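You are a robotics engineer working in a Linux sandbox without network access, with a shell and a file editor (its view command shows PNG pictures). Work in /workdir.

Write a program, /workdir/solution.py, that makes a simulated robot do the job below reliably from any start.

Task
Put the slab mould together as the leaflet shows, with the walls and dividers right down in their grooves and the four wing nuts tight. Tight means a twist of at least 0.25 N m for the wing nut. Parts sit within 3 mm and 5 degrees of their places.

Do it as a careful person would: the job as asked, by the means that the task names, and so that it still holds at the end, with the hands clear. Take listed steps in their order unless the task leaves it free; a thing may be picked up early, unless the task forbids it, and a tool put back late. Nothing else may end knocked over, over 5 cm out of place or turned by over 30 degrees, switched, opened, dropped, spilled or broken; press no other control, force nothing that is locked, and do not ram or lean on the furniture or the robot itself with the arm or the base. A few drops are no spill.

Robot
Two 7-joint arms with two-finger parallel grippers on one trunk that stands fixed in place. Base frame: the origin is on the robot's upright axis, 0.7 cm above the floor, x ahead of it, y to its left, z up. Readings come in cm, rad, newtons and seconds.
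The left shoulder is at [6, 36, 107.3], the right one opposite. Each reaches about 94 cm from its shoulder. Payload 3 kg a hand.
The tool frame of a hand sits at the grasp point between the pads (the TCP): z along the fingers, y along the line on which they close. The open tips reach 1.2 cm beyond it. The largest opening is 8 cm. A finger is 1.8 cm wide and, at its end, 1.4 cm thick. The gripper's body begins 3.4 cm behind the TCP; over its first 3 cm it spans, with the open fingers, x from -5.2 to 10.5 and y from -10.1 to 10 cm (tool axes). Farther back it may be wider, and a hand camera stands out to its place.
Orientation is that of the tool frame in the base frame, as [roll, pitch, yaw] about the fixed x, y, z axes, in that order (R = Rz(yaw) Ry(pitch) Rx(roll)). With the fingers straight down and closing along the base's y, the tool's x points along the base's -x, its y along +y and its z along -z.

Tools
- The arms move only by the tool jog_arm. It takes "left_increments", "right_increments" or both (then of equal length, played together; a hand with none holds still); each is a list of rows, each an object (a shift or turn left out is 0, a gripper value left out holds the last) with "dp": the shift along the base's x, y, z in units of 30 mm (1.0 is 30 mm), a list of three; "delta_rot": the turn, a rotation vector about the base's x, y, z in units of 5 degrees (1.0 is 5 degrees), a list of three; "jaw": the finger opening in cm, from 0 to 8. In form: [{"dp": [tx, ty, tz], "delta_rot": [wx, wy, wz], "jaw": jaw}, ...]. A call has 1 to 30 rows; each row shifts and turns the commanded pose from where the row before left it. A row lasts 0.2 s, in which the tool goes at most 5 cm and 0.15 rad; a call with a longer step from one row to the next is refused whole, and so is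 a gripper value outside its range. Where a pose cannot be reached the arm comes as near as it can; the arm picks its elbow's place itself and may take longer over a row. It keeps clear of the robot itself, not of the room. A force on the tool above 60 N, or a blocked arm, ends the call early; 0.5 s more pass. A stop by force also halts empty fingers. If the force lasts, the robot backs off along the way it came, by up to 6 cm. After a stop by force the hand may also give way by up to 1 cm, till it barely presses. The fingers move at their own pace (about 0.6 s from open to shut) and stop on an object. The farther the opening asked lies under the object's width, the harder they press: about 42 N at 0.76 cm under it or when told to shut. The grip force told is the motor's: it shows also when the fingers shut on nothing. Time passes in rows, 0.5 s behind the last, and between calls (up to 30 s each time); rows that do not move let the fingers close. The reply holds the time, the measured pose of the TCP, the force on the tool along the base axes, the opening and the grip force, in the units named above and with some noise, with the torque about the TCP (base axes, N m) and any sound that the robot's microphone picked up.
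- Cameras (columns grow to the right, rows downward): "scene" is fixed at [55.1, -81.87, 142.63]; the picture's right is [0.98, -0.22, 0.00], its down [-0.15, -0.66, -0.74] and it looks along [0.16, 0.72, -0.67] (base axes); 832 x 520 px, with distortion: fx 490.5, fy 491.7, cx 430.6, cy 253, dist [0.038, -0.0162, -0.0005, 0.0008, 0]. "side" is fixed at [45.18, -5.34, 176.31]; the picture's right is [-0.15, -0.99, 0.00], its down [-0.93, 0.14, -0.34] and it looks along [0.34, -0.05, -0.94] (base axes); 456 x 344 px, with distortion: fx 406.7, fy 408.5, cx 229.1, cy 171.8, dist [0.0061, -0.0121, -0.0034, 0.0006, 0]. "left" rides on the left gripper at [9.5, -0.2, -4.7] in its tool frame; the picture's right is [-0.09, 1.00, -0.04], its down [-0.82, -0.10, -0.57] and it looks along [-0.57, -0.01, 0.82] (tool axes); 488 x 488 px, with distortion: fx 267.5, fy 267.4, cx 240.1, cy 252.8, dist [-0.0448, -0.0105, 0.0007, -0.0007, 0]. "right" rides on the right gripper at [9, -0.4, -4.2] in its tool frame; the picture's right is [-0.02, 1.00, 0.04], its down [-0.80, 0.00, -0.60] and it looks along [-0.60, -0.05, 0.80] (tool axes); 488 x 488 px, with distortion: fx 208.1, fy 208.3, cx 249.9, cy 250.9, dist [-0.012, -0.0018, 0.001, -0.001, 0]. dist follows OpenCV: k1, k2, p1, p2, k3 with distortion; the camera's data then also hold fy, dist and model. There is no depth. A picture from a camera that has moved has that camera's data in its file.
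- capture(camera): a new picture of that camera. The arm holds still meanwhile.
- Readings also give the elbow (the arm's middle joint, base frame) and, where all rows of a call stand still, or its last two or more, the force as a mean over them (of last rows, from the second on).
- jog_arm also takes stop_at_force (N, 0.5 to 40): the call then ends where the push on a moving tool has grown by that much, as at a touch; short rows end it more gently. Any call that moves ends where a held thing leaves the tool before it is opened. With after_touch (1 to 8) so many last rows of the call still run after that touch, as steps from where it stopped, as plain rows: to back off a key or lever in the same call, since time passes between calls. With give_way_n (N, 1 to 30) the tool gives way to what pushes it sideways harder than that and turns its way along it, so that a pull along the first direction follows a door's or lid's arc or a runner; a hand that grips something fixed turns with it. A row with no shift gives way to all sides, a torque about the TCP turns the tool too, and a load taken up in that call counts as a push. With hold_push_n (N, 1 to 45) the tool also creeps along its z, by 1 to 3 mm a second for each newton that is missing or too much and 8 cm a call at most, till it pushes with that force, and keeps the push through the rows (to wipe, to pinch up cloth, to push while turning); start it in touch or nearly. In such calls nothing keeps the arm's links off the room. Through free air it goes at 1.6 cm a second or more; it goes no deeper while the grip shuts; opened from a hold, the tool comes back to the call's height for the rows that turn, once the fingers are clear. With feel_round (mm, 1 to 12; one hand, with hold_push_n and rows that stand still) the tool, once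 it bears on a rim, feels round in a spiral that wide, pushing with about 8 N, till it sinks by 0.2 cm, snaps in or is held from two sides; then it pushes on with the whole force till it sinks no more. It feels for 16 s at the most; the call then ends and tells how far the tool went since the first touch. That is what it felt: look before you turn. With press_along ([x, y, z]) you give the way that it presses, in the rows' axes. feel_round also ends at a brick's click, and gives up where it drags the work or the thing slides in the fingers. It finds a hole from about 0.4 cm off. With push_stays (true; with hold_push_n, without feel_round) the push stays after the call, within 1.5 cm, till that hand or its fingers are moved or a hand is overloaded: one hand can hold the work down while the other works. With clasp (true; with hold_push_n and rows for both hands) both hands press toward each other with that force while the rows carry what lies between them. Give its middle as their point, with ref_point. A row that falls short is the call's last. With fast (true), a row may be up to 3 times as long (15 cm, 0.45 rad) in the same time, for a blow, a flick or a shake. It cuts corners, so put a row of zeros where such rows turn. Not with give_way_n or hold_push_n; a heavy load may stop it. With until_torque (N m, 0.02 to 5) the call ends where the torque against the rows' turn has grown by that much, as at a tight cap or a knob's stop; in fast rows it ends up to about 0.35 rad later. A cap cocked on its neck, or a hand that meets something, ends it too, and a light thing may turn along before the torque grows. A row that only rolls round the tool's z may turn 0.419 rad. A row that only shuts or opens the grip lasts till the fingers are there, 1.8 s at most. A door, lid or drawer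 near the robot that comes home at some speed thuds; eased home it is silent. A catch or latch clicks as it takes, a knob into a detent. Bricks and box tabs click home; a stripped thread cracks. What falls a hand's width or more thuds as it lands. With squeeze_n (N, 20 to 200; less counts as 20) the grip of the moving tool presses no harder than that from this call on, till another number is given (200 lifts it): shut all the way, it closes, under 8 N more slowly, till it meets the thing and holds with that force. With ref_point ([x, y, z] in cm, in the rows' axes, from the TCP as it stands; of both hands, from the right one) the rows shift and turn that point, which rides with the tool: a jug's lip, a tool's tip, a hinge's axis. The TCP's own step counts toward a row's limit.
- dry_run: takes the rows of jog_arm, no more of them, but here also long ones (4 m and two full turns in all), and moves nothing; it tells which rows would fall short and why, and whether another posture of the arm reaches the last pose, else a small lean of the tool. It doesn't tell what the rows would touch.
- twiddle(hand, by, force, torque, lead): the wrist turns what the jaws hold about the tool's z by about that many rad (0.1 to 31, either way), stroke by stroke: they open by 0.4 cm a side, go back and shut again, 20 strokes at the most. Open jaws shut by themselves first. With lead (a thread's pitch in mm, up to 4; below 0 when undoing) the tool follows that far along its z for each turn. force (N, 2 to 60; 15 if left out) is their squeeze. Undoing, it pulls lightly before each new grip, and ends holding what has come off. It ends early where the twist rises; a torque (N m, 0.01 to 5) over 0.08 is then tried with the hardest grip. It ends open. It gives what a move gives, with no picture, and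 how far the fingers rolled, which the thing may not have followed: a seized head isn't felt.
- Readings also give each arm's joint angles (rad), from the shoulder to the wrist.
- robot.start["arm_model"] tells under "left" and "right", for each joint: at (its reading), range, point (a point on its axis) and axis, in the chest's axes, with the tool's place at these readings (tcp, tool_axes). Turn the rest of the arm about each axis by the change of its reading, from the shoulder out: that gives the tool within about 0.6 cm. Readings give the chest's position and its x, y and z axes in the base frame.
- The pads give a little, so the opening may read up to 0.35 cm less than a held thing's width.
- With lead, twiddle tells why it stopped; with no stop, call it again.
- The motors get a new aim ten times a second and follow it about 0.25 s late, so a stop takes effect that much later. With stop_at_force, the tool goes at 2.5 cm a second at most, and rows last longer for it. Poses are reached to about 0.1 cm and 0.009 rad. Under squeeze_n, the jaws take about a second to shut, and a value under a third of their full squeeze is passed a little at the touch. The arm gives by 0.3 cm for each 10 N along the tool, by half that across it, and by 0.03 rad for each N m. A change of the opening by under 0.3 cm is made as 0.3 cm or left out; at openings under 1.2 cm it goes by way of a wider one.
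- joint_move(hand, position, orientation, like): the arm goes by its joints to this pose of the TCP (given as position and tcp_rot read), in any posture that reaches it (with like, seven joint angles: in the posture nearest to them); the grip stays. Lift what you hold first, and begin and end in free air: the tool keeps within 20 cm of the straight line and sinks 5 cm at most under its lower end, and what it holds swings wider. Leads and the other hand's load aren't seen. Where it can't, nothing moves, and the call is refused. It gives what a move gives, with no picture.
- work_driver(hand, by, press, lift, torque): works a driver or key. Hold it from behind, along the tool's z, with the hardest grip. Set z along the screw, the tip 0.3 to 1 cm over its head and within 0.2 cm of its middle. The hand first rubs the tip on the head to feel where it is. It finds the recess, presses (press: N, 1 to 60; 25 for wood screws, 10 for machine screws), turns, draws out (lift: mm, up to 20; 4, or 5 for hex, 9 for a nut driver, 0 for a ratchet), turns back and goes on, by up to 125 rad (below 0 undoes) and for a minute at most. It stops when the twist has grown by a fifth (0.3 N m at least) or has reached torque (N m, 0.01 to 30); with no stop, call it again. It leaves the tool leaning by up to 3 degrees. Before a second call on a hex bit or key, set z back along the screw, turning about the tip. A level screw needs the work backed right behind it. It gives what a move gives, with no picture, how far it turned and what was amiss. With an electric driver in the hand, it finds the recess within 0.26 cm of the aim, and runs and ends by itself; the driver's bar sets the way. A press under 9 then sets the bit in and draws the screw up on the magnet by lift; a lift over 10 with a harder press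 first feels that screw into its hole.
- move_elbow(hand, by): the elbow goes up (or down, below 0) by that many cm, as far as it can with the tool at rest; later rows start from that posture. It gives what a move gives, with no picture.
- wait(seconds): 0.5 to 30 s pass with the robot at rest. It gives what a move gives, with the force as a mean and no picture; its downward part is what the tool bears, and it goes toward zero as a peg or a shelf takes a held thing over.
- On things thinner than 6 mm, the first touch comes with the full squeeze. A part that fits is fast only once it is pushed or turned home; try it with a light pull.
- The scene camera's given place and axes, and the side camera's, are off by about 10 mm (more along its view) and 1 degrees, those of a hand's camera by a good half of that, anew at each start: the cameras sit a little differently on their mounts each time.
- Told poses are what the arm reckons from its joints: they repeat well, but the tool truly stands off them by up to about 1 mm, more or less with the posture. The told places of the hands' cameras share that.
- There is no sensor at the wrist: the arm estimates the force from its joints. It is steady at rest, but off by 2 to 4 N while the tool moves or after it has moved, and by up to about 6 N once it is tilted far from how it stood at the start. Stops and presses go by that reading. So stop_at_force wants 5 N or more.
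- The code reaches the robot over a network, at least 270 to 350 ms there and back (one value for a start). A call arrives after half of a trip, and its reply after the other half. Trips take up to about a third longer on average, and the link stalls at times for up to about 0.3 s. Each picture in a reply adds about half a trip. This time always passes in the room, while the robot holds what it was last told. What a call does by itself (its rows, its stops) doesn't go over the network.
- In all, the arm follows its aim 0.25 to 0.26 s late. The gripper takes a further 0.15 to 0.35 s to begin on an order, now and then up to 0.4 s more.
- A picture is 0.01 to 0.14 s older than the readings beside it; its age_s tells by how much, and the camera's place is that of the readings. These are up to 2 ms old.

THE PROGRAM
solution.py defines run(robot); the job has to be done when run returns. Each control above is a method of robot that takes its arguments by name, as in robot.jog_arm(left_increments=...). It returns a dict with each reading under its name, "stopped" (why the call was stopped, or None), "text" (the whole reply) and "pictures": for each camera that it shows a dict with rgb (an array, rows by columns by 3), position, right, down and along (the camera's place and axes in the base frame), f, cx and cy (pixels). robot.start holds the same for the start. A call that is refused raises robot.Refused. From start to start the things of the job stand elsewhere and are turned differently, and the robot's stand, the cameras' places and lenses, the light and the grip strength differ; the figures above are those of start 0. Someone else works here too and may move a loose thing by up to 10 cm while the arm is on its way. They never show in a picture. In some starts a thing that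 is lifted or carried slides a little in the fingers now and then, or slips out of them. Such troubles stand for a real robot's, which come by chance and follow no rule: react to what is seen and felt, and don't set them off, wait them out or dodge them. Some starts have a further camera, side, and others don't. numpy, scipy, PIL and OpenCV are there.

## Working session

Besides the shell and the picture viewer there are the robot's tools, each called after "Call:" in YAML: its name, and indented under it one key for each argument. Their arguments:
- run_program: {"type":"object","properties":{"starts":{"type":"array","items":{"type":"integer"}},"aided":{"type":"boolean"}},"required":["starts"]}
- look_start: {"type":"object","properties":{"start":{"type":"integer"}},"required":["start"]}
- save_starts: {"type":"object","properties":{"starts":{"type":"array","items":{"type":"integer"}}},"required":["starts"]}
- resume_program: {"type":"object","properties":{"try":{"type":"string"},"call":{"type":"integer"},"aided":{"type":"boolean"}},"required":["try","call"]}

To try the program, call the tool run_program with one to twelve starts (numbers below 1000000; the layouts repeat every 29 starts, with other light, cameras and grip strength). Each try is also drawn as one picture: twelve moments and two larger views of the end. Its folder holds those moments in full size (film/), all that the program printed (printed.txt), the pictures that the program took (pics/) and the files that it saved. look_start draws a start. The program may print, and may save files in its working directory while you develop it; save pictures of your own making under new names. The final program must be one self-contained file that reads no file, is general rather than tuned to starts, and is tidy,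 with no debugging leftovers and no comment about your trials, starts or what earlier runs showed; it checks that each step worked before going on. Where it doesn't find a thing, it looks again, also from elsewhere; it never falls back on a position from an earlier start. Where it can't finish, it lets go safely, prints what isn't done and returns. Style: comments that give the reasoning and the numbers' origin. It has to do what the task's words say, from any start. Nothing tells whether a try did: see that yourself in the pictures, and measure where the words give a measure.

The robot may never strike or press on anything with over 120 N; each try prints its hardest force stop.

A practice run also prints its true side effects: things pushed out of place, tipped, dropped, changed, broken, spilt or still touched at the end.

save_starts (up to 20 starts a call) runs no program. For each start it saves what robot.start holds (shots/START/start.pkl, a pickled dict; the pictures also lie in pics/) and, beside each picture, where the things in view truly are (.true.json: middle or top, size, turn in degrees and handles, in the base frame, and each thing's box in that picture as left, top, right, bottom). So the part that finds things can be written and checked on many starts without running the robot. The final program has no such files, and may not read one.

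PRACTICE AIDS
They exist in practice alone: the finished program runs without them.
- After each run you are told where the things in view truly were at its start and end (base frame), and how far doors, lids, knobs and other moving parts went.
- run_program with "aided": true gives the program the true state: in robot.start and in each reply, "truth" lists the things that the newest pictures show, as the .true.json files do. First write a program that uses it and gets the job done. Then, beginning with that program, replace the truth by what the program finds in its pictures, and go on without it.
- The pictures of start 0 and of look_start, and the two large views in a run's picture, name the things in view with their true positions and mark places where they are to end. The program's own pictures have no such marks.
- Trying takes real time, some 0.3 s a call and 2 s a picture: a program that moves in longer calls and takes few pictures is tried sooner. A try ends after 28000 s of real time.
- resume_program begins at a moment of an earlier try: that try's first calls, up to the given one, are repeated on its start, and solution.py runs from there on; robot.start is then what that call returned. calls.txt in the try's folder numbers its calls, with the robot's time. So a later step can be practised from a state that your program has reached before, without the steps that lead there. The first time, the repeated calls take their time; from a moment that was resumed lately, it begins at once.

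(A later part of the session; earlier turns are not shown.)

```bash
cd /workdir && cat src/f_job.py
```

```text
# --------------------------------------------------------------------------
# The assembly
# --------------------------------------------------------------------------

# The leaflet's steps in order. Each part's place in the mould as (x, y, z, yaw),
# with the walls' grooves facing inward, and how far it slides down into it.
WALL_TOP = 5.6 - GROOVE_DEPTH
BAR_TOP = WALL_TOP + 1.3
STEPS = (("long wall", [(0, -8.25, WALL_TOP - 2.8, 0), (0, 8.25, WALL_TOP - 2.8, 180)], GROOVE_DEPTH),
         ("short wall", [(11.25, 0, WALL_TOP - 2.8, 90), (-11.25, 0, WALL_TOP - 2.8, -90)], 5.6),
         ("white divider", [(0, y, 2.45, 0) for y in (-2.617, 2.617)], WALL_TOP),
         ("blue divider", [(x, 0, 2.45, 90) for x in (-3.617, 3.617)], WALL_TOP),
         ("clamp bar", [(x, 0, WALL_TOP + 0.65, 90) for x in (-11.25, 11.25)], STUD_TOP - WALL_TOP),
         ("wing nut", [(x, y, BAR_TOP + 1.05, 0) for x, y in STUDS], STUD_TOP - BAR_TOP))
FREE_STROKES = 9     # of the 13 or so half turns, at 0.1 a turn, from a stud's tip to the bar
WINGS_CLEAR = 4.8    # the wings, 3.6 across, have to pass between the open fingers
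TIGHT = 0.45         # N m: the 0.25 asked for, with a margin for the arm's estimate of it
HALF_TURN = pose(rotation=turn(180 * Z))


class Job(Handler):
    base_in_reach = False

    def slots(self, kind):
        """The places for this kind of part that are still empty, in the mould's frame."""
        places = next(places for name, places, _ in STEPS if name == kind)
        slots = [pose(np.multiply(place[:3], self.shapes[kind].scale), turn(place[3] * Z)) for place in places]
        return [slot for slot in slots if all(apart(slot, b.pose)[0] > 0.1 for b in self.placed)]

    def travel_in(self, kind):
        return next(depth for name, _, depth in STEPS if name == kind) * self.shapes[kind].scale

    # ---- Bringing the base within reach

    def overreach(self, base):
        """By how much the hardest of the empty places lies beyond easy reach."""
        worst = -np.inf
        for kind, arms, slot in self.duties:
            place, beyond = base @ slot, []
            for arm in arms:
                way = (place[:3, 3] - arm.shoulder)[:2]
                # Gripping a long part off its middle, or leaning along it, gains about 6.
                gain = 0 if kind == "wing nut" else 6 * abs(unit(way) @ place[:2, 0])
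                beyond.append(np.linalg.norm(way) - gain - (arm.upper + arm.fore + arm.offset - 3))
            worst = max(worst, min(beyond))
        return worst

    def plan_pull(self):
        """Where to slide the base, and the parts that lie in its way."""
        self.duties = [(kind, self.arms if kind == "wing nut" else
                        {self.nearest_arm(b.centre) for b in self.loose if b.kind == kind} or self.arms, slot)
                       for kind in KIT for slot in self.slots(kind)]
        start, shape = self.mould.pose, self.shapes["base"]
        rim = shape.points[shape.points[:, 2] < shape.low[2] + 0.01][::2] + 0.4 * Z

        def outline_gap(body, path):
            """Distance, seen from above, from the moving base to a body."""
            points = np.concatenate([apply(inverse(p), body.points) for p in path])
            return (abs(points[:, :2]) - shape.high[:2]).max(1).min()

        options = []
        for back, aside, spin in itertools.product(range(-2, 21), range(-12, 13, 2), range(-20, 21, 5)):
            goal = pose(start[:3, 3] + (-back, aside, 0), turn(spin * Z) @ start[:3, :3])
            # It may jut over the table's edge only so far that pressing a wall in can't tip it.
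            jut = -self.bench.inside(apply(goal, np.array([11.25 * X, -11.25 * X, 8.25 * Y, -8.25 * Y]) * shape.scale)).min()
            if jut < 2.5:
                beyond = self.overreach(goal)
                options.append((max(0, beyond + 1) + 4 * max(0, beyond - 0.8) + 0.5 * max(0, jut + 2)
                                + 0.03 * np.hypot(back, aside) + 0.02 * abs(spin), goal))
        best = (np.inf, start, [])
        for cost, goal in sorted(options, key=lambda o: o[0]):
            if cost >= best[0]:
                break
            path = [between(start, goal, share) for share in np.linspace(0.2, 1, 5)]
            for body in self.boards + [b for b in self.fixtures if b.kind == "leaflet"]:
                cost += 3 * max(0, min(0.7, outline_gap(body, [start])) - outline_gap(body, path))
            blocking = [b for b in self.loose if outline_gap(b, path) < min(0.5, outline_gap(b, [start]) - 0.1)]
            cost += sum({"wing nut": 1.0, "clamp bar": 2.5}.get(b.kind, 8.0) for b in blocking)
            # The hand will need room between the finished mould and the nuts.
            cost += sum(0.03 * max(0, 5 - outline_gap(b, [goal]).clip(0)) ** 2 for b in self.loose if b.kind == "wing nut")
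            if cost < best[0]:
                best = (cost, goal, blocking)
        log('pull',start[:2,3],'->',best[1][:2,3],'spin',apart(start,best[1])[1],'cost',best[0],'beyond',self.overreach(best[1]),'inside',self.bench.inside(best[1][:3,3]),[b.kind for b in best[2]]) #D
        return best[1:]

    def pull_base(self):
        """Slide the base nearer by its two front studs, one in each hand."""
        goal, blocking = self.plan_pull()
        if apart(self.mould.pose, goal)[0] < 2.5 and self.overreach(self.mould.pose) < max(0.5, self.overreach(goal) + 0.5):
            self.base_in_reach = True
            return
        if blocking:
            self.move_aside(blocking[:1], [self.mould.at(between(self.mould.pose, goal, share)) for share in (0.5, 1)])
            return
        left, right = self.arms
        start = self.mould.pose
        self.locate_mould(self.look_at(right, [(self.mould.centre, yaw, 55, 27) for yaw in (0, 70)]))
        if apart(start, self.mould.pose)[0] > 1:
            return
        start = self.mould.pose
        studs = apply(start, np.array([(x, y, STUD_TOP) for x, y in STUDS]) * self.shapes["base"].scale)
        studs = sorted(sorted(studs, key=lambda s: s[0])[:2], key=lambda s: -s[1])
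        yaw = heading(studs[1] - studs[0])
        holds = {left: hand_pose(studs[0] - 2.6 * Z, yaw), right: hand_pose(studs[1] - 2.6 * Z, yaw + 180)}
        for arm in (right, left):
            self.travel(arm, shifted(holds[arm], 6 * Z), 2.5)
        for arm in self.arms:
            if arm.lower(6, 0.5) > 0.3:
                raise Trouble("the fingers met something above a stud")
        for arm in self.arms:
            arm.grip(0.0)
        if all(0.25 < arm.opening < 0.9 for arm in self.arms):
            motions = [between(start, goal, k / 25) @ inverse(start) for k in range(1, 26)]
            rows = {arm.name + "_increments": arm.rows([motion @ arm.aim for motion in motions]) for arm in self.arms}
            # It slides with under 10 N; much more means that it has run into something.
            left.readings.update(self.robot.jog_arm(**rows, stop_at_force=20))
            log('pulled',left.readings['stopped'],[a.read('ft_force') for a in self.arms]) #D
            ends = [arm.pose[:3, 3] for arm in self.arms]
            spin = turn((heading(ends[1] - ends[0]) - yaw) * Z)
            self.mould.pose = pose((np.mean(ends, 0) - spin @ np.mean(studs, 0)) * (1, 1, 0), spin) @ start
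        for arm in self.arms:
            arm.aim = arm.pose
            arm.grip(2.5)
        for arm in self.arms:
            arm.lift(6)
        self.park(right)
        self.locate_mould(self.look_at(left, [(self.mould.centre, yaw, 55, 27) for yaw in (-90, -20)]))
        self.base_in_reach = apart(self.mould.pose, goal)[0] < 1.5

    # ---- Walls, dividers and bars

    def vantage(self, arm, goal, highest):
        """The pose from which the other hand best sees what the holding hand's camera,
        which looks along the load, can't: how the load has slid and tipped in the grip."""
        watcher, depth = arm.other, self.travel_in(arm.load.kind)
        part = arm.load.at(shifted(goal, (depth - 0.5) * Z))
        tools = [shifted(goal, rise * Z) @ inverse(arm.load.pose) for rise in (depth, 0, highest + 1)]
        best, least = None, np.inf
        for yaw, dip in itertools.product(range(0, 360, 15), (22, 36, 50)):
            for distance in (21, 24, 27, 30, 34, 39):
                tool = watcher.watching(part.centre - 1.5 * Z, yaw, dip, distance)
                if (watcher.reaches(tool, 1.5) and all(watcher.room(tool, t) > 4 for t in tools)
                        and self.clearance(watcher, tool, 8) >= 2):
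                    points, _, _, gradients = watcher.imagine(tool, tools[0]).edges(part, self.things())
                    levers = leverage(part.pose, points, gradients)[:, [0, 2, 4]]
                    # What counts is the doubt at the part's ends, where a degree is about 0.2 cm.
                    doubt = np.diag(np.linalg.inv(levers.T @ levers + np.eye(3))) @ (1, 1, 0.2 ** 2)
                    if doubt < least:
                        best, least = tool, doubt
                    break
        if best is None:
            raise Trouble("the other hand finds no place to watch from")
        log('vantage',pp(best),least**.5) #D
        return best

    def measure(self, arm, part):
        """Where a part in or under the hand is, from both hands' cameras. The mould is
        fitted in the same pictures, so that the arms' and cameras' own errors cancel."""
        views = near, far = arm.look(), arm.other.look()
        self.locate_mould([far], [part])
        seen_from_afar = self.mould.pose
        hunt(self.mould, [near], self.loose + [part], (0.1, 0.1, 0.07, 0, 0, 0.2))
        far.told = self.mould.pose @ inverse(seen_from_afar) @ far.told
        refine({self.mould: (0.1, 0.1, 0.05, 0, 0, 0.3)}, views, self.loose + [part], trim=CAMERA_ERROR)
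        # Between flat pads a part can only slide and swivel; a large slip has to prove itself.
        fits = []
        for slip, handicap in ((0.1, 0.0), (0.6, 0.06)):
            fit = part.at(part.pose)
            hunt(fit, views, self.things(), (slip, 0.04, slip, 0, 10 * slip, 0))
            refine({fit: (0.2, 0.05, 0.2, 0.02, 1, 0.1)}, views, self.things(), reaches=(3, 2, 2))
            fits.append((edge_share(fit, views, self.things()) - handicap, fit))
        share, fit = max(fits, key=lambda f: f[0])
        _d=inverse(part.pose)@fit.pose; log('   in hand',_d[:3,3],rotvec_of(_d[:3,:3]),'shares',[round(float(f[0]),2) for f in fits],'arms',self.mould.centre-seen_from_afar[:3,3],'views',[v.index for v in views]); NOTES.setdefault('fits',[]).append(([(v.index,v.trim,v.told) for v in views],part.kind,fit.pose,self.mould.pose,[(b.kind,b.pose) for b in self.placed],part.pose)) #D
        if share < 0.3:
            raise Trouble(f"can't make out the {part.kind}")
        return fit

    def measure_load(self, arm, slot):
        """The load's pose in its slot's frame."""
        self.check_load(arm)
        part = self.measure(arm, arm.load.at(arm.pose @ arm.load.pose))
        slip = inverse(arm.pose @ arm.load.pose) @ part.pose
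        arm.load.pose = nudged(arm.load.pose, np.r_[slip[:3, 3] * (1, 0, 1), rotvec_of(slip[:3, :3]) * Y])
        arm.aim = arm.pose
        return inverse(self.mould.pose @ slot) @ part.pose

    def insert(self, arm, slot):
        """Line the load up over its slot, work it in and press it home."""
        kind, depth = arm.load.kind, self.travel_in(arm.load.kind)
        ends = np.outer((-0.5, 0.5), arm.load.shape.size * X)

        def tool_at(height):
            """The tool's pose that holds the load square and this far above its seat."""
            seat = self.mould.pose @ slot
            return seat @ pose(height * Z) @ inverse(seat @ offset) @ arm.pose

        # Till the mould has been seen again the load stays above its studs.
        over_studs = self.shapes["base"].high[2] + 1.2 - arm.load.at(slot).corners[:, 2].min()
        vantage = self.vantage(arm, self.mould.pose @ slot, over_studs)
        if self.way(arm.other, arm.other.pose, vantage, 8, True):
            self.travel(arm.other, vantage, 8)
        self.carry(arm, shifted(self.mould.pose @ slot, over_studs * Z))
        self.travel(arm.other, vantage, 8)
        for width in (0.15, 0.22, 0.3):
            for _ in range(4):
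                offset = self.measure_load(arm, slot)
                log('  hover error',offset[:3,3]-(depth+.6)*Z,rotvec_of(offset[:3,:3])) #D
                if abs(apply(offset, ends) - ends - (depth + 0.6) * Z).max() < 0.3:
                    break
                arm.slide(tool_at(depth + 0.6), 0.5, stop_at_force=10)
            # An end that catches on the rim swivels the part under less force than
            # the arm can feel, so the cameras check that both ends have entered.
            for sweep in (width, 1.4 * width, 1.4 * width):
                entry = tool_at(depth - 0.2)
                arm.slide(shifted(entry, max(0, arm.aim[2, 3] - entry[2, 3] - 0.4) * Z), 0.3, stop_at_force=20)
                arm.wiggle(entry, self.mould.pose @ slot, sweep, min(0.5, depth - 0.2), stop_at_force=25)
                _f=arm.read('ft_force') #D
                offset = self.measure_load(arm, slot)
                sunk = depth - apply(offset, ends)[:, 2]
                log('  entered',sunk,'off',offset[:2,3],rotvec_of(offset[:3,:3]),_f) #D
                if sunk.min() > 0.3:
                    break
            home = tool_at(0)
            if sunk.min() > 0.3 and self.press_home(arm, home, self.mould.pose @ slot):
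                break
            arm.lift(home[2, 3] + depth + 0.8 - arm.aim[2, 3])
        else:
            raise Trouble(f"the {kind} does not go in")
        part = self.measure(arm, self.release(arm).at(self.mould.pose @ slot))
        _d=inverse(self.mould.pose@slot)@part.pose; log('  SEATED',kind,_d[:3,3],rotvec_of(_d[:3,:3])) #D
        if abs(apply(inverse(self.mould.pose @ slot) @ part.pose, ends) - ends).max() > 0.3:
            self.loose.append(part)
            raise Trouble(f"the {kind} is not in its place")
        self.add_to_mould(kind, slot)

    def press_home(self, arm, home, seat):
        """Push an entered part down, easing it past whatever stops it on the way
        (the dividers' slots meet at half depth). Returns whether it got right down."""
        for sweep, push in ((0.12, 8), (0.2, 8), (0.28, 12), (0.2, 20)):
            arm.slide(shifted(home, (arm.aim[2, 3] - home[2, 3]) * Z), stop_at_force=20)
            arm.lower(arm.aim[2, 3] - home[2, 3] + 0.7, 0.3, push + 4)
            log('  pressed',arm.pose[2,3]-home[2,3],arm.read('ft_force')) #D
            if arm.pose[2, 3] - home[2, 3] < 0.2:
                return True
            arm.wiggle(arm.aim, seat, sweep, 0, hold_push_n=push)
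            arm.aim = arm.pose
            log('  eased',arm.pose[2,3]-home[2,3],arm.read('ft_force')) #D
        return arm.pose[2, 3] - home[2, 3] < 0.2

    def fit_slab(self, kind):
        """Put in one more wall, divider or bar."""
        turns = [pose()] if "wall" in kind else [pose(), HALF_TURN]
        slots = [slot @ half for slot in self.slots(kind) for half in turns]

        def plans(parts):
            """Each part's best plan for each place, costed with what that leaves to its twin."""
            table = {(part, k): self.plan(part, self.arms, [(0, self.mould.pose @ slot) for slot in slots[k:k + len(turns)]])
                     for part in parts for k in range(0, len(slots), len(turns))}
            log('plans',[(k,p and round(p.cost,1)) for (_,k),p in table.items()]) #D
            return [plan._replace(cost=plan.cost + 0.7 * min([twin.cost if twin else 30 for (other, j), twin in table.items()
                                                              if other is not part and j != k], default=0))
                    for (part, k), plan in table.items() if plan]

        parts = self.loose_parts(kind)
        plan = min(plans(parts), key=lambda p: p.cost, default=None)
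        part = plan.part if plan else parts[0]
        self.inspect(plan.arm if plan else self.nearest_arm(part.centre), part)
        if part not in self.loose:
            return
        plan = min((p for p in plans(self.loose_parts(kind)) if p.part is part), key=lambda p: p.cost, default=None)
        crowded = part.gap([b for b in self.loose if b is not part and b.kind != "wing nut"], 3) < 2
        if crowded and kind != "clamp bar" and (plan is None or plan.cost > 12) and self.shove(part):
            return
        if plan is None:
            self.regrip(part)
            return
        slot = min(slots, key=lambda s: sum(apart(self.mould.pose @ s, plan.goal)))
        self.pick(plan)
        self.insert(plan.arm, slot)

    def regrip(self, part):
        """Where no one grip suits both the part and its place, put it down on the way.
        The mould's floor, or for a bar the walls' tops, is level and in both hands' reach."""
        height, yaws = (WALL_TOP, (90, 270)) if part.kind == "clamp bar" else (0, (0, 180, 20, 200, -20, 160))
        goals = [self.mould.pose @ pose((x, 0, height * part.shape.scale + part.shape.size[2] / 2), turn(yaw * Z))
                 for x in (0, -1.5, 1.5) for yaw in yaws]
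        goals = [(0.1 * rank, goal) for rank, goal in enumerate(goals)
                 if part.at(shifted(goal, 0.6 * Z)).gap(self.things(but=[part])) > 0.5]
        plan = None if "divider" in part.kind else self.plan(part, self.arms, goals)
        if plan is None:
            self.move_aside([part])
        else:
            self.pick(plan)
            self.set_down(plan.arm, plan.goal)

    def loose_parts(self, kind):
        if self.missing() and not any(b.kind == kind for b in self.loose):
            self.search_table()
        parts = [b for b in self.loose if b.kind == kind]
        if not parts:
            raise Trouble(f"no {kind} is to be seen")
        return parts

    # ---- Wing nuts

    def wound_up(self, arm, at):
        """The hand over a point, rolled so that a half turn ends as far past mid-roll."""
        return hand_pose(at, heading(at - arm.shoulder) + arm.roll_range.mean() + 90)

    def circle(self, arm, at, opening=None):
        """Locate the mould from three sides while hovering at a point, and end wound up.
        Seen in the very posture of the job, the arm's own errors cancel."""
        self.travel(arm, self.wound_up(arm, at) @ HALF_TURN, opening)
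        views = [arm.look()]
        for _ in range(2):
            arm.spin(-90)
            views.append(arm.look())
        self.locate_mould(views)
        return views

    def start_nut(self, arm, slot):
        """Set the held nut on its stud and turn it till the thread holds it."""
        def over_stud(rise):
            """The tool's pose with the nut's foot this far above the stud's tip."""
            centre = (self.mould.pose @ slot)[:3, 3] + (self.travel_in("wing nut") + rise) * Z
            tool = self.wound_up(arm, centre)
            return shifted(tool, centre - apply(tool, arm.load.centre))

        views = self.circle(arm, over_stud(2.5)[:3, 3])
        self.check_load(arm)
        # The bar, which fills these pictures, has play; the stud itself has the last word.
        tip = apply(self.mould.pose, (*slot[:2, 3], self.shapes["base"].high[2]))
        stud = Body("stud", STUD_TIP, pose(tip))
        hunt(stud, views, [], (0.1, 0.1, 0.03, 0, 0, 0))
        refine({stud: (0.2, 0.2, 0.05, 0, 0, 0)}, views, [], trim=ARM_ERROR, reaches=(3, 2, 2))
        log('  stud',stud.centre-tip,edge_share(stud, views, [])) #D
        if edge_share(stud, views, []) > 0.45:
            self.mould.pose = shifted(self.mould.pose, (stud.centre - tip).clip(-0.25, 0.25) * (1, 1, 0))
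        for feel in (0, 0, 3, 5):
            arm.settle(over_stud(0.5))
            arm.lower(1.2, 0.15, 5.0)
            log('  on stud',arm.pose[2,3]-over_stud(0)[2,3],arm.read('ft_force')) #D
            if feel:
                arm.send([{}] * 2, hold_push_n=8, feel_round=feel)
                arm.aim = arm.pose
                log('  felt',arm.pose[:3,3]-over_stud(0)[:3,3],arm.readings['text'][-400:]) #D
            arm.spin(180, hold_push_n=6)
            arm.aim = pressed = arm.pose
            log('  turned',arm.pose[2,3]-over_stud(0)[2,3],arm.read('ft_force'),arm.read('wrist_torque'),arm.opening) #D
            # A nut whose thread has taken holds against a light pull.
            arm.slide(shifted(pressed, 0.6 * Z), 0.1, stop_at_force=12)
            log('  pulled',arm.pose[2,3]-pressed[2,3],arm.read('ft_force'),arm.opening) #D
            self.check_load(arm)
            if arm.pose[2, 3] - pressed[2, 3] < 0.4:
                return
            arm.lift(0.5)
            arm.spin(-180)
        raise Trouble("the nut does not take the thread")

    def nut_hold(self, arm, nut):
        """The pose that holds a nut on its stud by the hub, as near wound up as the wings
        allow, and the turn that is left from there. The fingertips stay 0.45 above the
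        bar, so that the same height serves from the first turn to the last."""
        on_stud = self.mould.pose @ nut.pose
        tool = self.wound_up(arm, on_stud[:3, 3] + (nut.shape.low[2] + 1.2 + 0.45) * Z)
        further = wrapped(2 * (heading(on_stud[:3, 0]) - heading(tool[:3, 0])), about=-60) / 2
        return pose(tool[:3, 3], turn(further * Z) @ tool[:3, :3]), 180 + further

    def let_go_of_nut(self, arm, nut):
        nut.pose = pose(nut.centre, turn(heading((inverse(self.mould.pose) @ arm.pose)[:3, 0]) * Z))
        arm.grip(WINGS_CLEAR)

    def stroke(self, arm, nut, step, torque):
        """From open fingers round the nut: wind up, grip, turn at `step` degrees a row and
        let go. Returns how far it turned before the twist rose by `torque`; else None."""
        hold, angle = self.nut_hold(arm, nut)
        arm.spin(arm.posture(arm.aim)[2] - arm.posture(hold)[2])
        arm.settle(hold, 0.15)
        arm.grip(0.0)
        _w=arm.opening #D
        if not 0.9 < arm.opening < 1.8:
            arm.grip(WINGS_CLEAR)
            raise Trouble("the fingers missed the nut's hub")
        stopped = arm.spin(angle, step, until_torque=torque)
        turned = arm.posture(hold)[2] - arm.posture(arm.pose)[2]
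        log('  stroke',round(turned),'of',round(angle),arm.pose[:3,3]-hold[:3,3],_w,arm.opening,arm.read('ft_force'),arm.read('wrist_torque')) #D
        self.let_go_of_nut(arm, nut)
        return turned if stopped else None

    def fit_nut(self):
        """Take one nut a step further: stand it up, pass it across, or screw it on."""
        def by_hub(grasp):
            return grasp[2, 2] < -0.999 and abs(grasp[0, 0]) > 0.95

        def on_studs(slots):
            return [(0, self.mould.pose @ slot @ pose(1.2 * Z, turn(yaw * Z))) for slot in slots for yaw in (0, 90, 180, 270)]

        def plan_for(nut):
            if nut.pose[2, 2] < 0.9:
                return None
            # Where no arm reaches both the nut and a stud, it changes hands on a clamp bar.
            bars = [(20, self.mould.pose @ b.pose @ pose((x, 0, (b.shape.size[2] + nut.shape.size[2]) / 2), turn(yaw * Z)))
                    for b in self.placed if b.kind == "clamp bar" for x in (-4, 0, 4) for yaw in (0, 180)]
            bars = [(cost + sum(strain(arm, hand_pose(goal[:3, 3] + 4 * X)) for arm in self.arms), goal) for cost, goal in bars]
            return self.plan(nut, self.arms, on_studs(self.slots("wing nut")) + bars, by_hub)

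        nuts = self.loose_parts("wing nut")
        plan = min(filter(None, map(plan_for, nuts)), key=lambda p: p.cost, default=None)
        if plan is None:
            self.move_aside(nuts, useful=plan_for)
            return
        self.inspect(plan.arm, plan.part)
        plan = plan_for(plan.part) if plan.part in self.loose else None
        if plan is None:
            return
        arm = plan.arm
        slot = min(self.slots("wing nut"), key=lambda s: apart(self.mould.pose @ s, plan.goal)[0])
        self.pick(plan)
        if apart(self.mould.pose @ slot, plan.goal)[0] > 3:
            self.set_down(arm, plan.goal)
            return
        self.park(arm.other)
        self.start_nut(arm, slot)
        arm.load, nut = None, self.add_to_mould("wing nut", slot)
        self.let_go_of_nut(arm, nut)
        # The bar juts over the wall, so a nut run right down alone levers its other end up.
        for _ in range(FREE_STROKES):
            if self.stroke(arm, nut, 23.0, TIGHT) is not None:
                break
        arm.lift(4)

    # ---- The whole job

    def recover(self):
        """After trouble: put down what is still held and rise clear."""
        for arm in self.arms:
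            arm.aim = arm.pose
            if arm.load and arm.opening < max(0.12, arm.load_width - 0.5):
                arm.load = None
            if arm.load:
                self.park(arm.other)
                self.set_down(arm, arm.load_origin)

    def persist(self, step, done, tries):
        """Repeat a step till it is done, recovering from trouble on the way."""
        for _ in range(tries):
            if done():
                return
            try:
                checkpoint(self,getattr(step,'__name__',getattr(step,'args',''))) #D
                self.recover()
                step()
            except (Trouble, self.robot.Refused) as trouble:
                print("Trying again:", trouble)
                log('TROUBLE',trouble); self.troubles=getattr(self,'troubles',0)+1 #D
                if self.troubles>MAX_TROUBLES: raise RuntimeError('too many troubles') #D
        if not done():
            raise Trouble("gave up after repeated tries")

    def assemble(self):
        self.persist(self.survey, lambda: self.surveyed, 3)
        self.persist(self.pull_base, lambda: self.base_in_reach, 10)
        for kind, places, _ in STEPS:
            step = self.fit_nut if kind == "wing nut" else functools.partial(self.fit_slab, kind)
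            self.persist(step, lambda: not self.slots(kind), 7 * len(places))
```

```bash
cd /workdir && cat build.sh resume.sh lg.sh dev/wrap.py dev/main.py dev/scenes.py dev/plans.py dev/off.py dev/fit.py dev/ed.py dev/summ.py dev/at.py dev/x2.py dev/x3.py; ls runs | tr '\n' ' '
```

```text
#!/bin/bash
cd /workdir; cat src/[a-f]*.py dev/wrap.py ${1:-dev/main.py} > solution.py; python3 -c "import solution"; python3 -m pyflakes solution.py 2>/dev/null | head
#!/bin/bash
# resume.sh RUN CALL [experiment.py]
cd /workdir; ./build.sh; python3 - <<E
import pickle
N=pickle.load(open('runs/$1/shots.pkl','rb'))[1]
open('solution.py','a').write('\nCALL0=$2\nBLOB='+repr(N['cp'][$2])+'\n')
E
[ -n "$3" ] && cat $3 >> solution.py; python3 -c "import solution"; ls -la solution.py
#!/bin/bash
grep -v "  found\|^.\{6,7\} mould\|update\|part edges\|as much as was asked\| plans \|slab fit\| there " runs/$1/log.txt | sed 's/np.float64//g; s/  */ /g; s/\[ /[/g' | cut -c1-${2:-170}


# ---- development wrapper (not part of the final program)
import pickle as _pickle, time as _time, traceback as _tb
np.set_printoptions(suppress=True,precision=2,linewidth=220)
SH=[]; LOG=[]; NOTES={}; _RD=[None]
def log(*a):
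    LOG.append('%6.1f '%(_RD[0]['t'] if _RD[0] else 0)+' '.join('%.2f'%x if isinstance(x,(float,np.floating)) else str(x) for x in a))
def pp(T): return '%s y%.0f tilt%.0f'%(T[:3,3].round(1),heading(-T[:3,0]),angle_between(T[:3,2],-Z))
_vinit=View.__init__
def _vi(s,pic,arm,hands):
    _vinit(s,pic,arm,hands)
    if not hands: return
    p={k:v for k,v in pic.items() if k!='rgb'}
    p.update(cam=arm.name,tcp=arm.pose[:3,3],R=arm.pose[:3,:3],jaw=arm.opening,other=(arm.other.pose,arm.other.opening),t=arm.readings['t'],png=cv2.imencode('.png',pic['rgb'])[1])
    s.index=len(SH); SH.append(p)
View.__init__=_vi
_send=Arm.send
def _sd(s,rows,**o):
    _RD[0]=s.readings
    q0=s.read('joint angles'); st=_send(s,rows,**o)
    NOTES.setdefault('calls',[]).append((CALLS[0],s.readings['t'],s.name,len(rows),o,st,s.pose,s.read('joint angles'),s.read('elbow'),s.opening,s.read('ft_force'),s.read('wrist_torque'),s.readings['text']))
    if st and 'blocked' in st: log('  joints',q0,s.read('joint angles'),s.read('elbow'),pp(s.pose))
    snd=[l for l in s.readings.get('text','').split('\n') if 'sound' in l.lower() or 'heard' in l.lower() or 'short' in l.lower()]
    if st or snd: log('  STOP',s.name,str(st)[:130],s.read('ft_force'),str(snd)[:200] if snd else '')
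    return st
Arm.send=_sd
def dump(J):
    NOTES['arms']={a.name:(a.mount,a.white) for a in J.arms}
    _pickle.dump((SH,NOTES),open('shots.pkl','wb')); open('log.txt','w').write('\n'.join(LOG)+'\n')
def snap(J): return dict(mould=J.mould.pose.copy(),scale=J.mould.shape.scale,loose=[(b.kind,b.pose.copy()) for b in J.loose],n=len(SH))

CALLS=[0]
class Counting:
    def __init__(s,r): s._r=r; s.start=r.start; s.Refused=r.Refused
    def __getattr__(s,n):
        f=getattr(s._r,n)
        def g(*a,**k):
            CALLS[0]+=1
            return f(*a,**k)
        return g
def enc(o):
    if isinstance(o,(Shape,Body,Bench,Grid)): return ('@',type(o).__name__,enc(o.__dict__))
    if isinstance(o,dict): return {k:enc(v) for k,v in o.items()}
    if isinstance(o,list): return [enc(v) for v in o]
    return o
def dec(o):
    if isinstance(o,tuple) and len(o)==3 and isinstance(o[0],str) and o[0]=='@':
        c={'Shape':Shape,'Body':Body,'Bench':Bench,'Grid':Grid}[o[1]]; x=c.__new__(c); x.__dict__=dec(o[2]); return x
    if isinstance(o,dict): return {k:dec(v) for k,v in o.items()}
    if isinstance(o,list): return [dec(v) for v in o]
    return o
def checkpoint(J,tag):
    import zlib
    st=enc({k:v for k,v in J.__dict__.items() if k not in ('robot','arms','duties','troubles','slots')})
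    st['_arms']=[enc({k:v for k,v in a.__dict__.items() if k in ('mount','white','load','load_width','load_origin')}) for a in J.arms]
    st['_readings']={k:v for k,v in J.arms[0].readings.items() if k not in ('pictures','text')}
    st['_cams']=[{k:v for k,v in a.camera.__dict__.items() if k in ('told','focal','middle','distortion')} for a in J.arms]
    NOTES.setdefault('cp',{})[CALLS[0]]=zlib.compress(_pickle.dumps(st)); log('CHECKPOINT',CALLS[0],tag,'cpu %.0f'%_time.process_time())
def restore(robot,blob):
    import zlib
    st=dec(_pickle.loads(zlib.decompress(blob)))
    start=dict(st.pop('_readings')); start.update({k:v for k,v in robot.start.items() if k.startswith(('left_','right_')) or k=='t'})
    start['pictures']={n:dict(rgb=np.zeros((488,488,3),'uint8'),right=X,down=Y,along=Z,position=X,f=1,cx=1,cy=1) for n in ('left','right')}
    robot.start=start; J=Job(robot)
    for a,d,c in zip(J.arms,st.pop('_arms'),st.pop('_cams')): a.__dict__.update(d); a.camera.__dict__.update(c)
    J.__dict__.update(st); J.room=J.bench.room; return J
MAX_TROUBLES=6
def run(robot):
    robot=Counting(robot)
    try:
        J=restore(robot,BLOB) if 'BLOB' in globals() else Job(robot)
        if 'BLOB' in globals(): CALLS[0]=CALL0
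        if 'experiment' in globals(): experiment(J)
        else:
            J.assemble(); log('DONE')
            for a in J.arms: J.park(a)
    except Exception: log(_tb.format_exc())
    dump(J)
# recorded surveys of all layouts; scene(run) gives a Job without a robot
import sys,zlib; _a=sys.argv; sys.argv=['x']
exec(open('/workdir/dev/fit.py').read()); sys.argv=_a
cal=pickle.load(open('/workdir/dev/cal.pkl','rb')); _log=log
RUNS=sorted(['010_start%d'%s for s in {k[0] for k in cal}]+[os.path.basename(r) for r in glob.glob('/workdir/runs/020_*')]+['014_start%d'%s for s in (2,8,9,11,15,16)],key=lambda r:int(r.split('start')[1])%29)
num=lambda r:int(r.split('start')[1])
def views_of(run):
    s=num(run)
    if run.startswith('010'):
        V,arms=load_views(f'/workdir/runs/{run}'); V=[v for v in V if v]
        for h in arms: arms[h].mount,T,sc,arms[h].white=cal[s,h]
        return [v for v in V if v.tag!='survey'],[v for v in V if v.tag=='survey'],T,sc
    V,arms,N,_=load_run(run); st=dec(pickle.loads(zlib.decompress(N['cp'][sorted(N['cp'])[1]])))
    V=[v for v in V if v.pic['t']<=st['_readings']['t']]; n=next(i for i,v in enumerate(V) if v.arm.name=='right')+6
    while V[n-1].arm.name=='left' or np.linalg.norm(V[n-1].project(st['mould'].centre)-(244,180))>110: n-=1
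    return V[:n],V[n:],st['mould'].pose,st['shapes']['base'].scale
def scene(run,fresh=False,find=True):
    global log
    V,vs,T,sc=views_of(run); J=Job(FRobot(num(run))); f=f'/workdir/dev/scene{run}.pkl'
    if fresh or not os.path.exists(f):
        J.shapes={k:Shape(SOLIDS[k],sc,.25 if k=='wing nut' else .5) for k in SIZES}; J.mould=Body('base',J.shapes['base'],T)
        J.bench=Bench(V+vs,J.mould); J.fixtures=J.bench.fixtures; J.room=J.bench.room; J.boards=J.bench.boards(vs,J.mould)
        if not find: return J,V,vs
        l,log=log,lambda *a:0; J.update(vs); log=l
        pickle.dump(enc({k:v for k,v in J.__dict__.items() if k not in ('robot','arms')}),open(f,'wb'))
    J.__dict__.update(dec(pickle.load(open(f,'rb'))))
    return J,V,vs
# plays the whole job on paper for each layout
exec(open('/workdir/dev/scenes.py').read())
for s in eval(sys.argv[1]):
    J,vs=scene(s); t=time.time(); O=[]
    def log(*a):
        if a[0]=='pull': O.append('pull(c%.1f b%.1f%s)'%(a[7],a[9],''.join(' '+k for k in a[-1])))
        if a[0]=='free spots': O.append('spots%d'%a[2])
        if a[0]=='shove': O.append('SHOVE%.0f'%a[2])
    checkpoint=lambda *a:0; MAX_TROUBLES=0
    J.look_at=lambda arm,sights:[v for v in vs if v.arm.name==arm.name]; J.update=lambda v:0; J.inspect=lambda *a:0; J.park=lambda a:0
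    def pick(p): J.loose.remove(p.part); p.arm.load=p.part; O.append('%s:%s%.0f'%(p.part.kind[:2],p.arm.name[0],p.cost))
    def set_down(arm,goal):
        part=arm.load.at(goal); arm.load=None; O.append('>down(tip%.0f z%.0f)'%(angle_between(goal[:3,2],Z),goal[2,3]-J.bench.height))
        if goal[2,2]>.8: part.pose=pose((*goal[:2,3],part.corners[:,2].min()-part.shape.low[2]),turn(swing(goal[:3,2],Z))@goal[:3,:3])
        J.loose.append(part)
    def insert(arm,slot): J.add_to_mould(arm.load.kind,slot); arm.load=None
    def do_shove(arm,part,tools,push): part.pose=shifted(part.pose,push)
    J.pick,J.set_down,J.insert,J.push_along=pick,set_down,insert,do_shove; J.start_nut=J.let_go_of_nut=J.travel=lambda *a:0; J.stroke=lambda *a:0
    Arm.lift=Arm.slide=lambda *a,**k:0; Arm.lower=lambda *a,**k:0
    try:
        for _ in range(5):
            g,bl=J.plan_pull()
            if not bl: break
            J.move_aside(bl[:1],[J.mould.at(between(J.mould.pose,g,sh)) for sh in (.5,1)])
        J.mould.pose=g
        for kind,_,_ in STEPS:
            for i in range(12):
                if not J.slots(kind): break
                if len(sys.argv)>2 and kind!='wing nut':
                    J.loose.remove(next(b for b in J.loose if b.kind==kind)); J.add_to_mould(kind,J.slots(kind)[0]); continue
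                J.fit_nut() if kind=='wing nut' else J.fit_slab(kind)
            else: raise Trouble('LOOP')
    except Trouble as e: O.append('TROUBLE '+str(e))
    print(s%29,' '.join(O),'%.0fs'%(time.time()-t),flush=True)
"""offline helpers: load recorded shots into the program's own classes"""
import sys,glob,pickle,time,os
sys.path.insert(0,'/workdir/dev')
from view import sheet
from lay import things
for f in sorted(glob.glob('/workdir/src/*.py')): exec(compile(open(f).read(),f,'exec'))
np.set_printoptions(suppress=True,precision=3,linewidth=200)
class FArm:
    def __init__(s,name): s.name=name; s.mount=np.zeros(6); s.white=np.full(3,.6); s.side=1 if name=='left' else -1
def load_views(path):
    S=pickle.load(open(path+'/shots.pkl','rb'))
    if isinstance(S,tuple): S=S[0]
    arms={n:FArm(n) for n in ('left','right')}; V=[]
    for p in S:
        if p['cam'] not in arms: V.append(None); continue
        if 'png' in p: p['rgb']=cv2.imdecode(p['png'],1)
        hands=gripper(pose(p['tcp'],p['R']),p.get('jaw',8))[:2]
        if 'other' in p: hands+=gripper(*p['other'])
        v=View(p,arms[p['cam']],hands); v.tag=p.get('tag',''); v.pic=p; V.append(v)
    return V,arms
KIND={'slab':'base','long m':'long wall','short m':'short wall','long w':'white divider','short b':'blue divider','clamp':'clamp bar','wing':'wing nut'}
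def kind_of(t): return next((v for k,v in KIND.items() if t['name'].startswith(k)),None)
def overlay(v,bodies,others=None,k=2,crop=None,meas=True):
    im=cv2.resize((v.light**(1/2.2)*255).astype('uint8'),None,fx=k,fy=k,interpolation=cv2.INTER_CUBIC)
    for b in bodies:
        P,u,n,g=v.edges(b,others if others is not None else bodies)
        if not len(P): continue
        d,w=v.offsets(u,n,3)
        for q,dd,ww in zip(u,d,w):
            x,y=np.rint((q+.5)*k-.5).astype(int); im[y:y+1+(k>2),x:x+1+(k>2)]=(0,255,0) if abs(dd)<1 and ww>.2 else (255,0,0)
    if crop:
        c=((v.project(crop[0])+.5)*k).astype(int).clip(crop[1]*k,im.shape[0]-crop[1]*k); im=im[c[1]-crop[1]*k:c[1]+crop[1]*k,c[0]-crop[1]*k:c[0]+crop[1]*k]
    return np.ascontiguousarray(im[::-1,::-1])
NOTES={}
def log(*a): print(' '.join('%.2f'%x if isinstance(x,(float,np.floating)) else str(x) for x in a))
def pp(T): return '%s y%.0f tilt%.0f'%(T[:3,3].round(1),heading(-T[:3,0]),angle_between(T[:3,2],-Z))
class FRobot:
    def __init__(s,n): s.start=pickle.load(open(f'/workdir/shots/{n%29}/start.pkl','rb'))
exec(open('/workdir/dev/off.py').read())
def load_run(run):
    V,arms=load_views('/workdir/runs/'+run); N=pickle.load(open('/workdir/runs/'+run+'/shots.pkl','rb'))[1]
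    for h in arms: arms[h].mount,arms[h].white=N['arms'][h]
    import zlib
    st=dec(pickle.loads(zlib.decompress(N['cp'][max(N['cp'])])))
    return V,arms,N,st
w=open('/workdir/dev/wrap.py').read(); exec(w[w.index('def enc'):w.index('def checkpoint')])
def fit_of(N,st,V,i):
    f=next(f for f in N['fits'] if i in [k[0] for k in f[0]])
    for k,t,td in f[0]: V[k].trim=t.copy(); V[k].told=td
    sh=st['shapes']
    solids=[apply(p,c) for k,p in f[4] for c in sh[k].solids]
    return Body(f[1],sh[f[1]],f[2]),Body('base',Shape(sh['base'].solids+solids),f[3]),[V[k[0]] for k in f[0]]
if sys.argv[0].endswith('fit.py'):
    V,arms,N,st=load_run(sys.argv[1]); ims=[]
    for i in eval(sys.argv[2]):
        p,m,_=fit_of(N,st,V,i); ims.append(overlay(V[i],[p,m],k=2))
    cv2.imwrite('/workdir/dev/v.png',np.hstack(ims)[...,::-1])
def sub(f,a,b):
    import glob
    f=glob.glob('/workdir/src/'+f+'*')[0] if '/' not in f else f
    s=open(f).read(); assert s.count(a)==1,(f,s.count(a),a); open(f,'w').write(s.replace(a,b))
def cut(f,a,b,new):
    """replace from a up to (not including) b"""
    import glob
    f=glob.glob('/workdir/src/'+f+'*')[0] if '/' not in f else f
    s=open(f).read(); assert s.count(a)==1,(f,s.count(a),a); i=s.index(a); j=s.index(b,i+1) if b else len(s); open(f,'w').write(s[:i]+new+s[j:])
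import sys,re
for run in sys.argv[1:]:
    out=[]
    for l in open(f'/workdir/runs/{run}/log.txt'):
        l=re.sub(r'\s+',' ',l).replace('[ ','[').replace(' ]',']').strip(); t,_,r=l.partition(' ')
        n=[float(x) for x in re.findall(r'-?\d+\.?\d*',r)]
        if r.startswith('pick'): w=r.split(); out.append('\n %s %s %s%s off%.0f t%.0f:'%(t[:-2],w[1][0].upper(),w[2][0],w[3][0],n[5],n[4]))
        elif r.startswith('hover'): out.append('h')
        elif r.startswith('entered'): out.append('E(%.1f,%.1f)'%tuple(n[:2]))
        elif r.startswith('pressed'): out.append('P%.2f'%n[0])
        elif r.startswith('eased'): out.append('e%.2f'%n[0])
        elif r.startswith('SEATED'): out.append('OK(%.2f,%.2f,%.2f)'%tuple(n[:3]))
        elif r.startswith('TROUBLE'): out.append('!!'+re.sub(r'stopped in row \d+ \(\w+ hand\): |; the commanded.*','',r[8:])[:75])
        elif r.startswith(('shove','aside','set down','DONE','handover','NUT','SWING','FINAL')): out.append('<'+r[:60]+'>')
        elif 'Error' in l: out.append(l)
    print('==',run,' '.join(out).replace('0.','.'))
# at.py run:t run:t ...  -> last picture before time t
exec(open('/workdir/dev/off.py').read())
ims=[]
for a in sys.argv[1:]:
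    r,t=a.split(':'); S=pickle.load(open(f'/workdir/runs/{r}/shots.pkl','rb'))[0]
    i=max(i for i,p in enumerate(S) if p['t']<=float(t)); im=np.ascontiguousarray(cv2.imdecode(S[i]['png'],1)[::-1,::-1])
    cv2.putText(im,f"{r} #{i} {S[i]['t']}",(5,480),0,.5,(255,0,0),1); ims.append(im)
sheet(ims,'/workdir/dev/v.png',3)
def chain(m,q):
    T=np.eye(4); P=[];A=[]
    for p,a,d in zip(np.array(m['point']),unit(m['axis']),np.array(q)-m['at']):
        P.append(apply(T,p)); A.append(T[:3,:3]@a); R=turn(np.degrees(d)*a); T=T@pose(p-R@p,R)
    return T@pose(m['tcp'],np.array(m['tool_axes']).T),np.array(P),np.array(A)
def step(m,q,goal,W=np.ones(7)):
    for _ in range(3):
        T,P,A=chain(m,q); Jm=np.c_[np.cross(A,T[:3,3]-P)/100,A].T*W
        e=np.r_[(goal[:3,3]-T[:3,3])/100,np.radians(rotvec_of(goal[:3,:3]@T[:3,:3].T))]
        q=q+W*(Jm.T@np.linalg.solve(Jm@Jm.T+1e-5*np.eye(6),e))
    return q
def experiment(J):
    arm=J.arms[0]; R=J.robot; m=R.start['arm_model']['left']; ch=np.array(R.start['chest position']); _RD[0]=arm.readings
    def jm(goal,q3):
        q=arm.read('joint angles'); path=arm.route(arm.pose,goal); path+= [goal]*8
        for k,g in enumerate(path):
            q[2]+=(q3-q[2])/(len(path)-k); q=step(m,q,shifted(g,-ch),np.array([1,1,0,1,1,1,1.]))
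        t=arm.readings['t']
        try: arm.readings.update(R.joint_move(hand='left',position=goal[:3,3].tolist(),orientation=Rotation.from_matrix(goal[:3,:3]).as_euler('xyz').tolist(),like=q.tolist()))
        except R.Refused as e: log('refused',e); return
        log('jm',arm.readings['t']-t,q,arm.read('joint angles'),apart(arm.pose,goal),arm.read('elbow'),arm.readings['stopped'],arm.readings['text'][:300].replace('\n','|'))
        arm.send([{}]); log('   after still',apart(arm.pose,goal)); arm.aim=arm.pose
    J.park(J.arms[1])
    g=arm.pose
    for q3 in (-.1,-.4,.5,0): jm(g,q3)
    for g in (hand_pose((70,10,98),100),hand_pose((70,10,98),-170),hand_pose((45,40,98),0),hand_pose((65,-10,98),-60,20)): jm(g,-.1)
    jm(hand_pose((65,10,98),0),.5)
    for by in (20,-3,20):
        t=arm.readings['t']; arm.readings.update(R.move_elbow(hand='left',by=by)); log('elbow',by,arm.readings['t']-t,arm.read('joint angles'),pp(arm.pose),arm.read('elbow'),arm.readings['text'][:200].replace('\n','|'))
def experiment(J):
    J.persist(J.survey, lambda: J.surveyed, 3); checkpoint(J,'surveyed'); log('missing',J.missing())
003_start0 004_start0 005_start0 006_start0 007_start0 008_start0 009_start0 010_start0 010_start1 010_start10 010_start12 010_start13 010_start14 010_start16 010_start25 010_start3 010_start4 010_start6 010_start7 011_start16 012_start1 012_start14 012_start16 012_start6 013_start1 013_start16 014_start1 014_start11 014_start15 014_start16 014_start2 014_start5 014_start8 014_start9 015_start1 016_start1 017_start9 018_start1 019_start1 020_start34 020_start46 020_start47 020_start48 020_start49 020_start50 020_start51 020_start52 020_start53 020_start55 020_start56 020_start57 
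```

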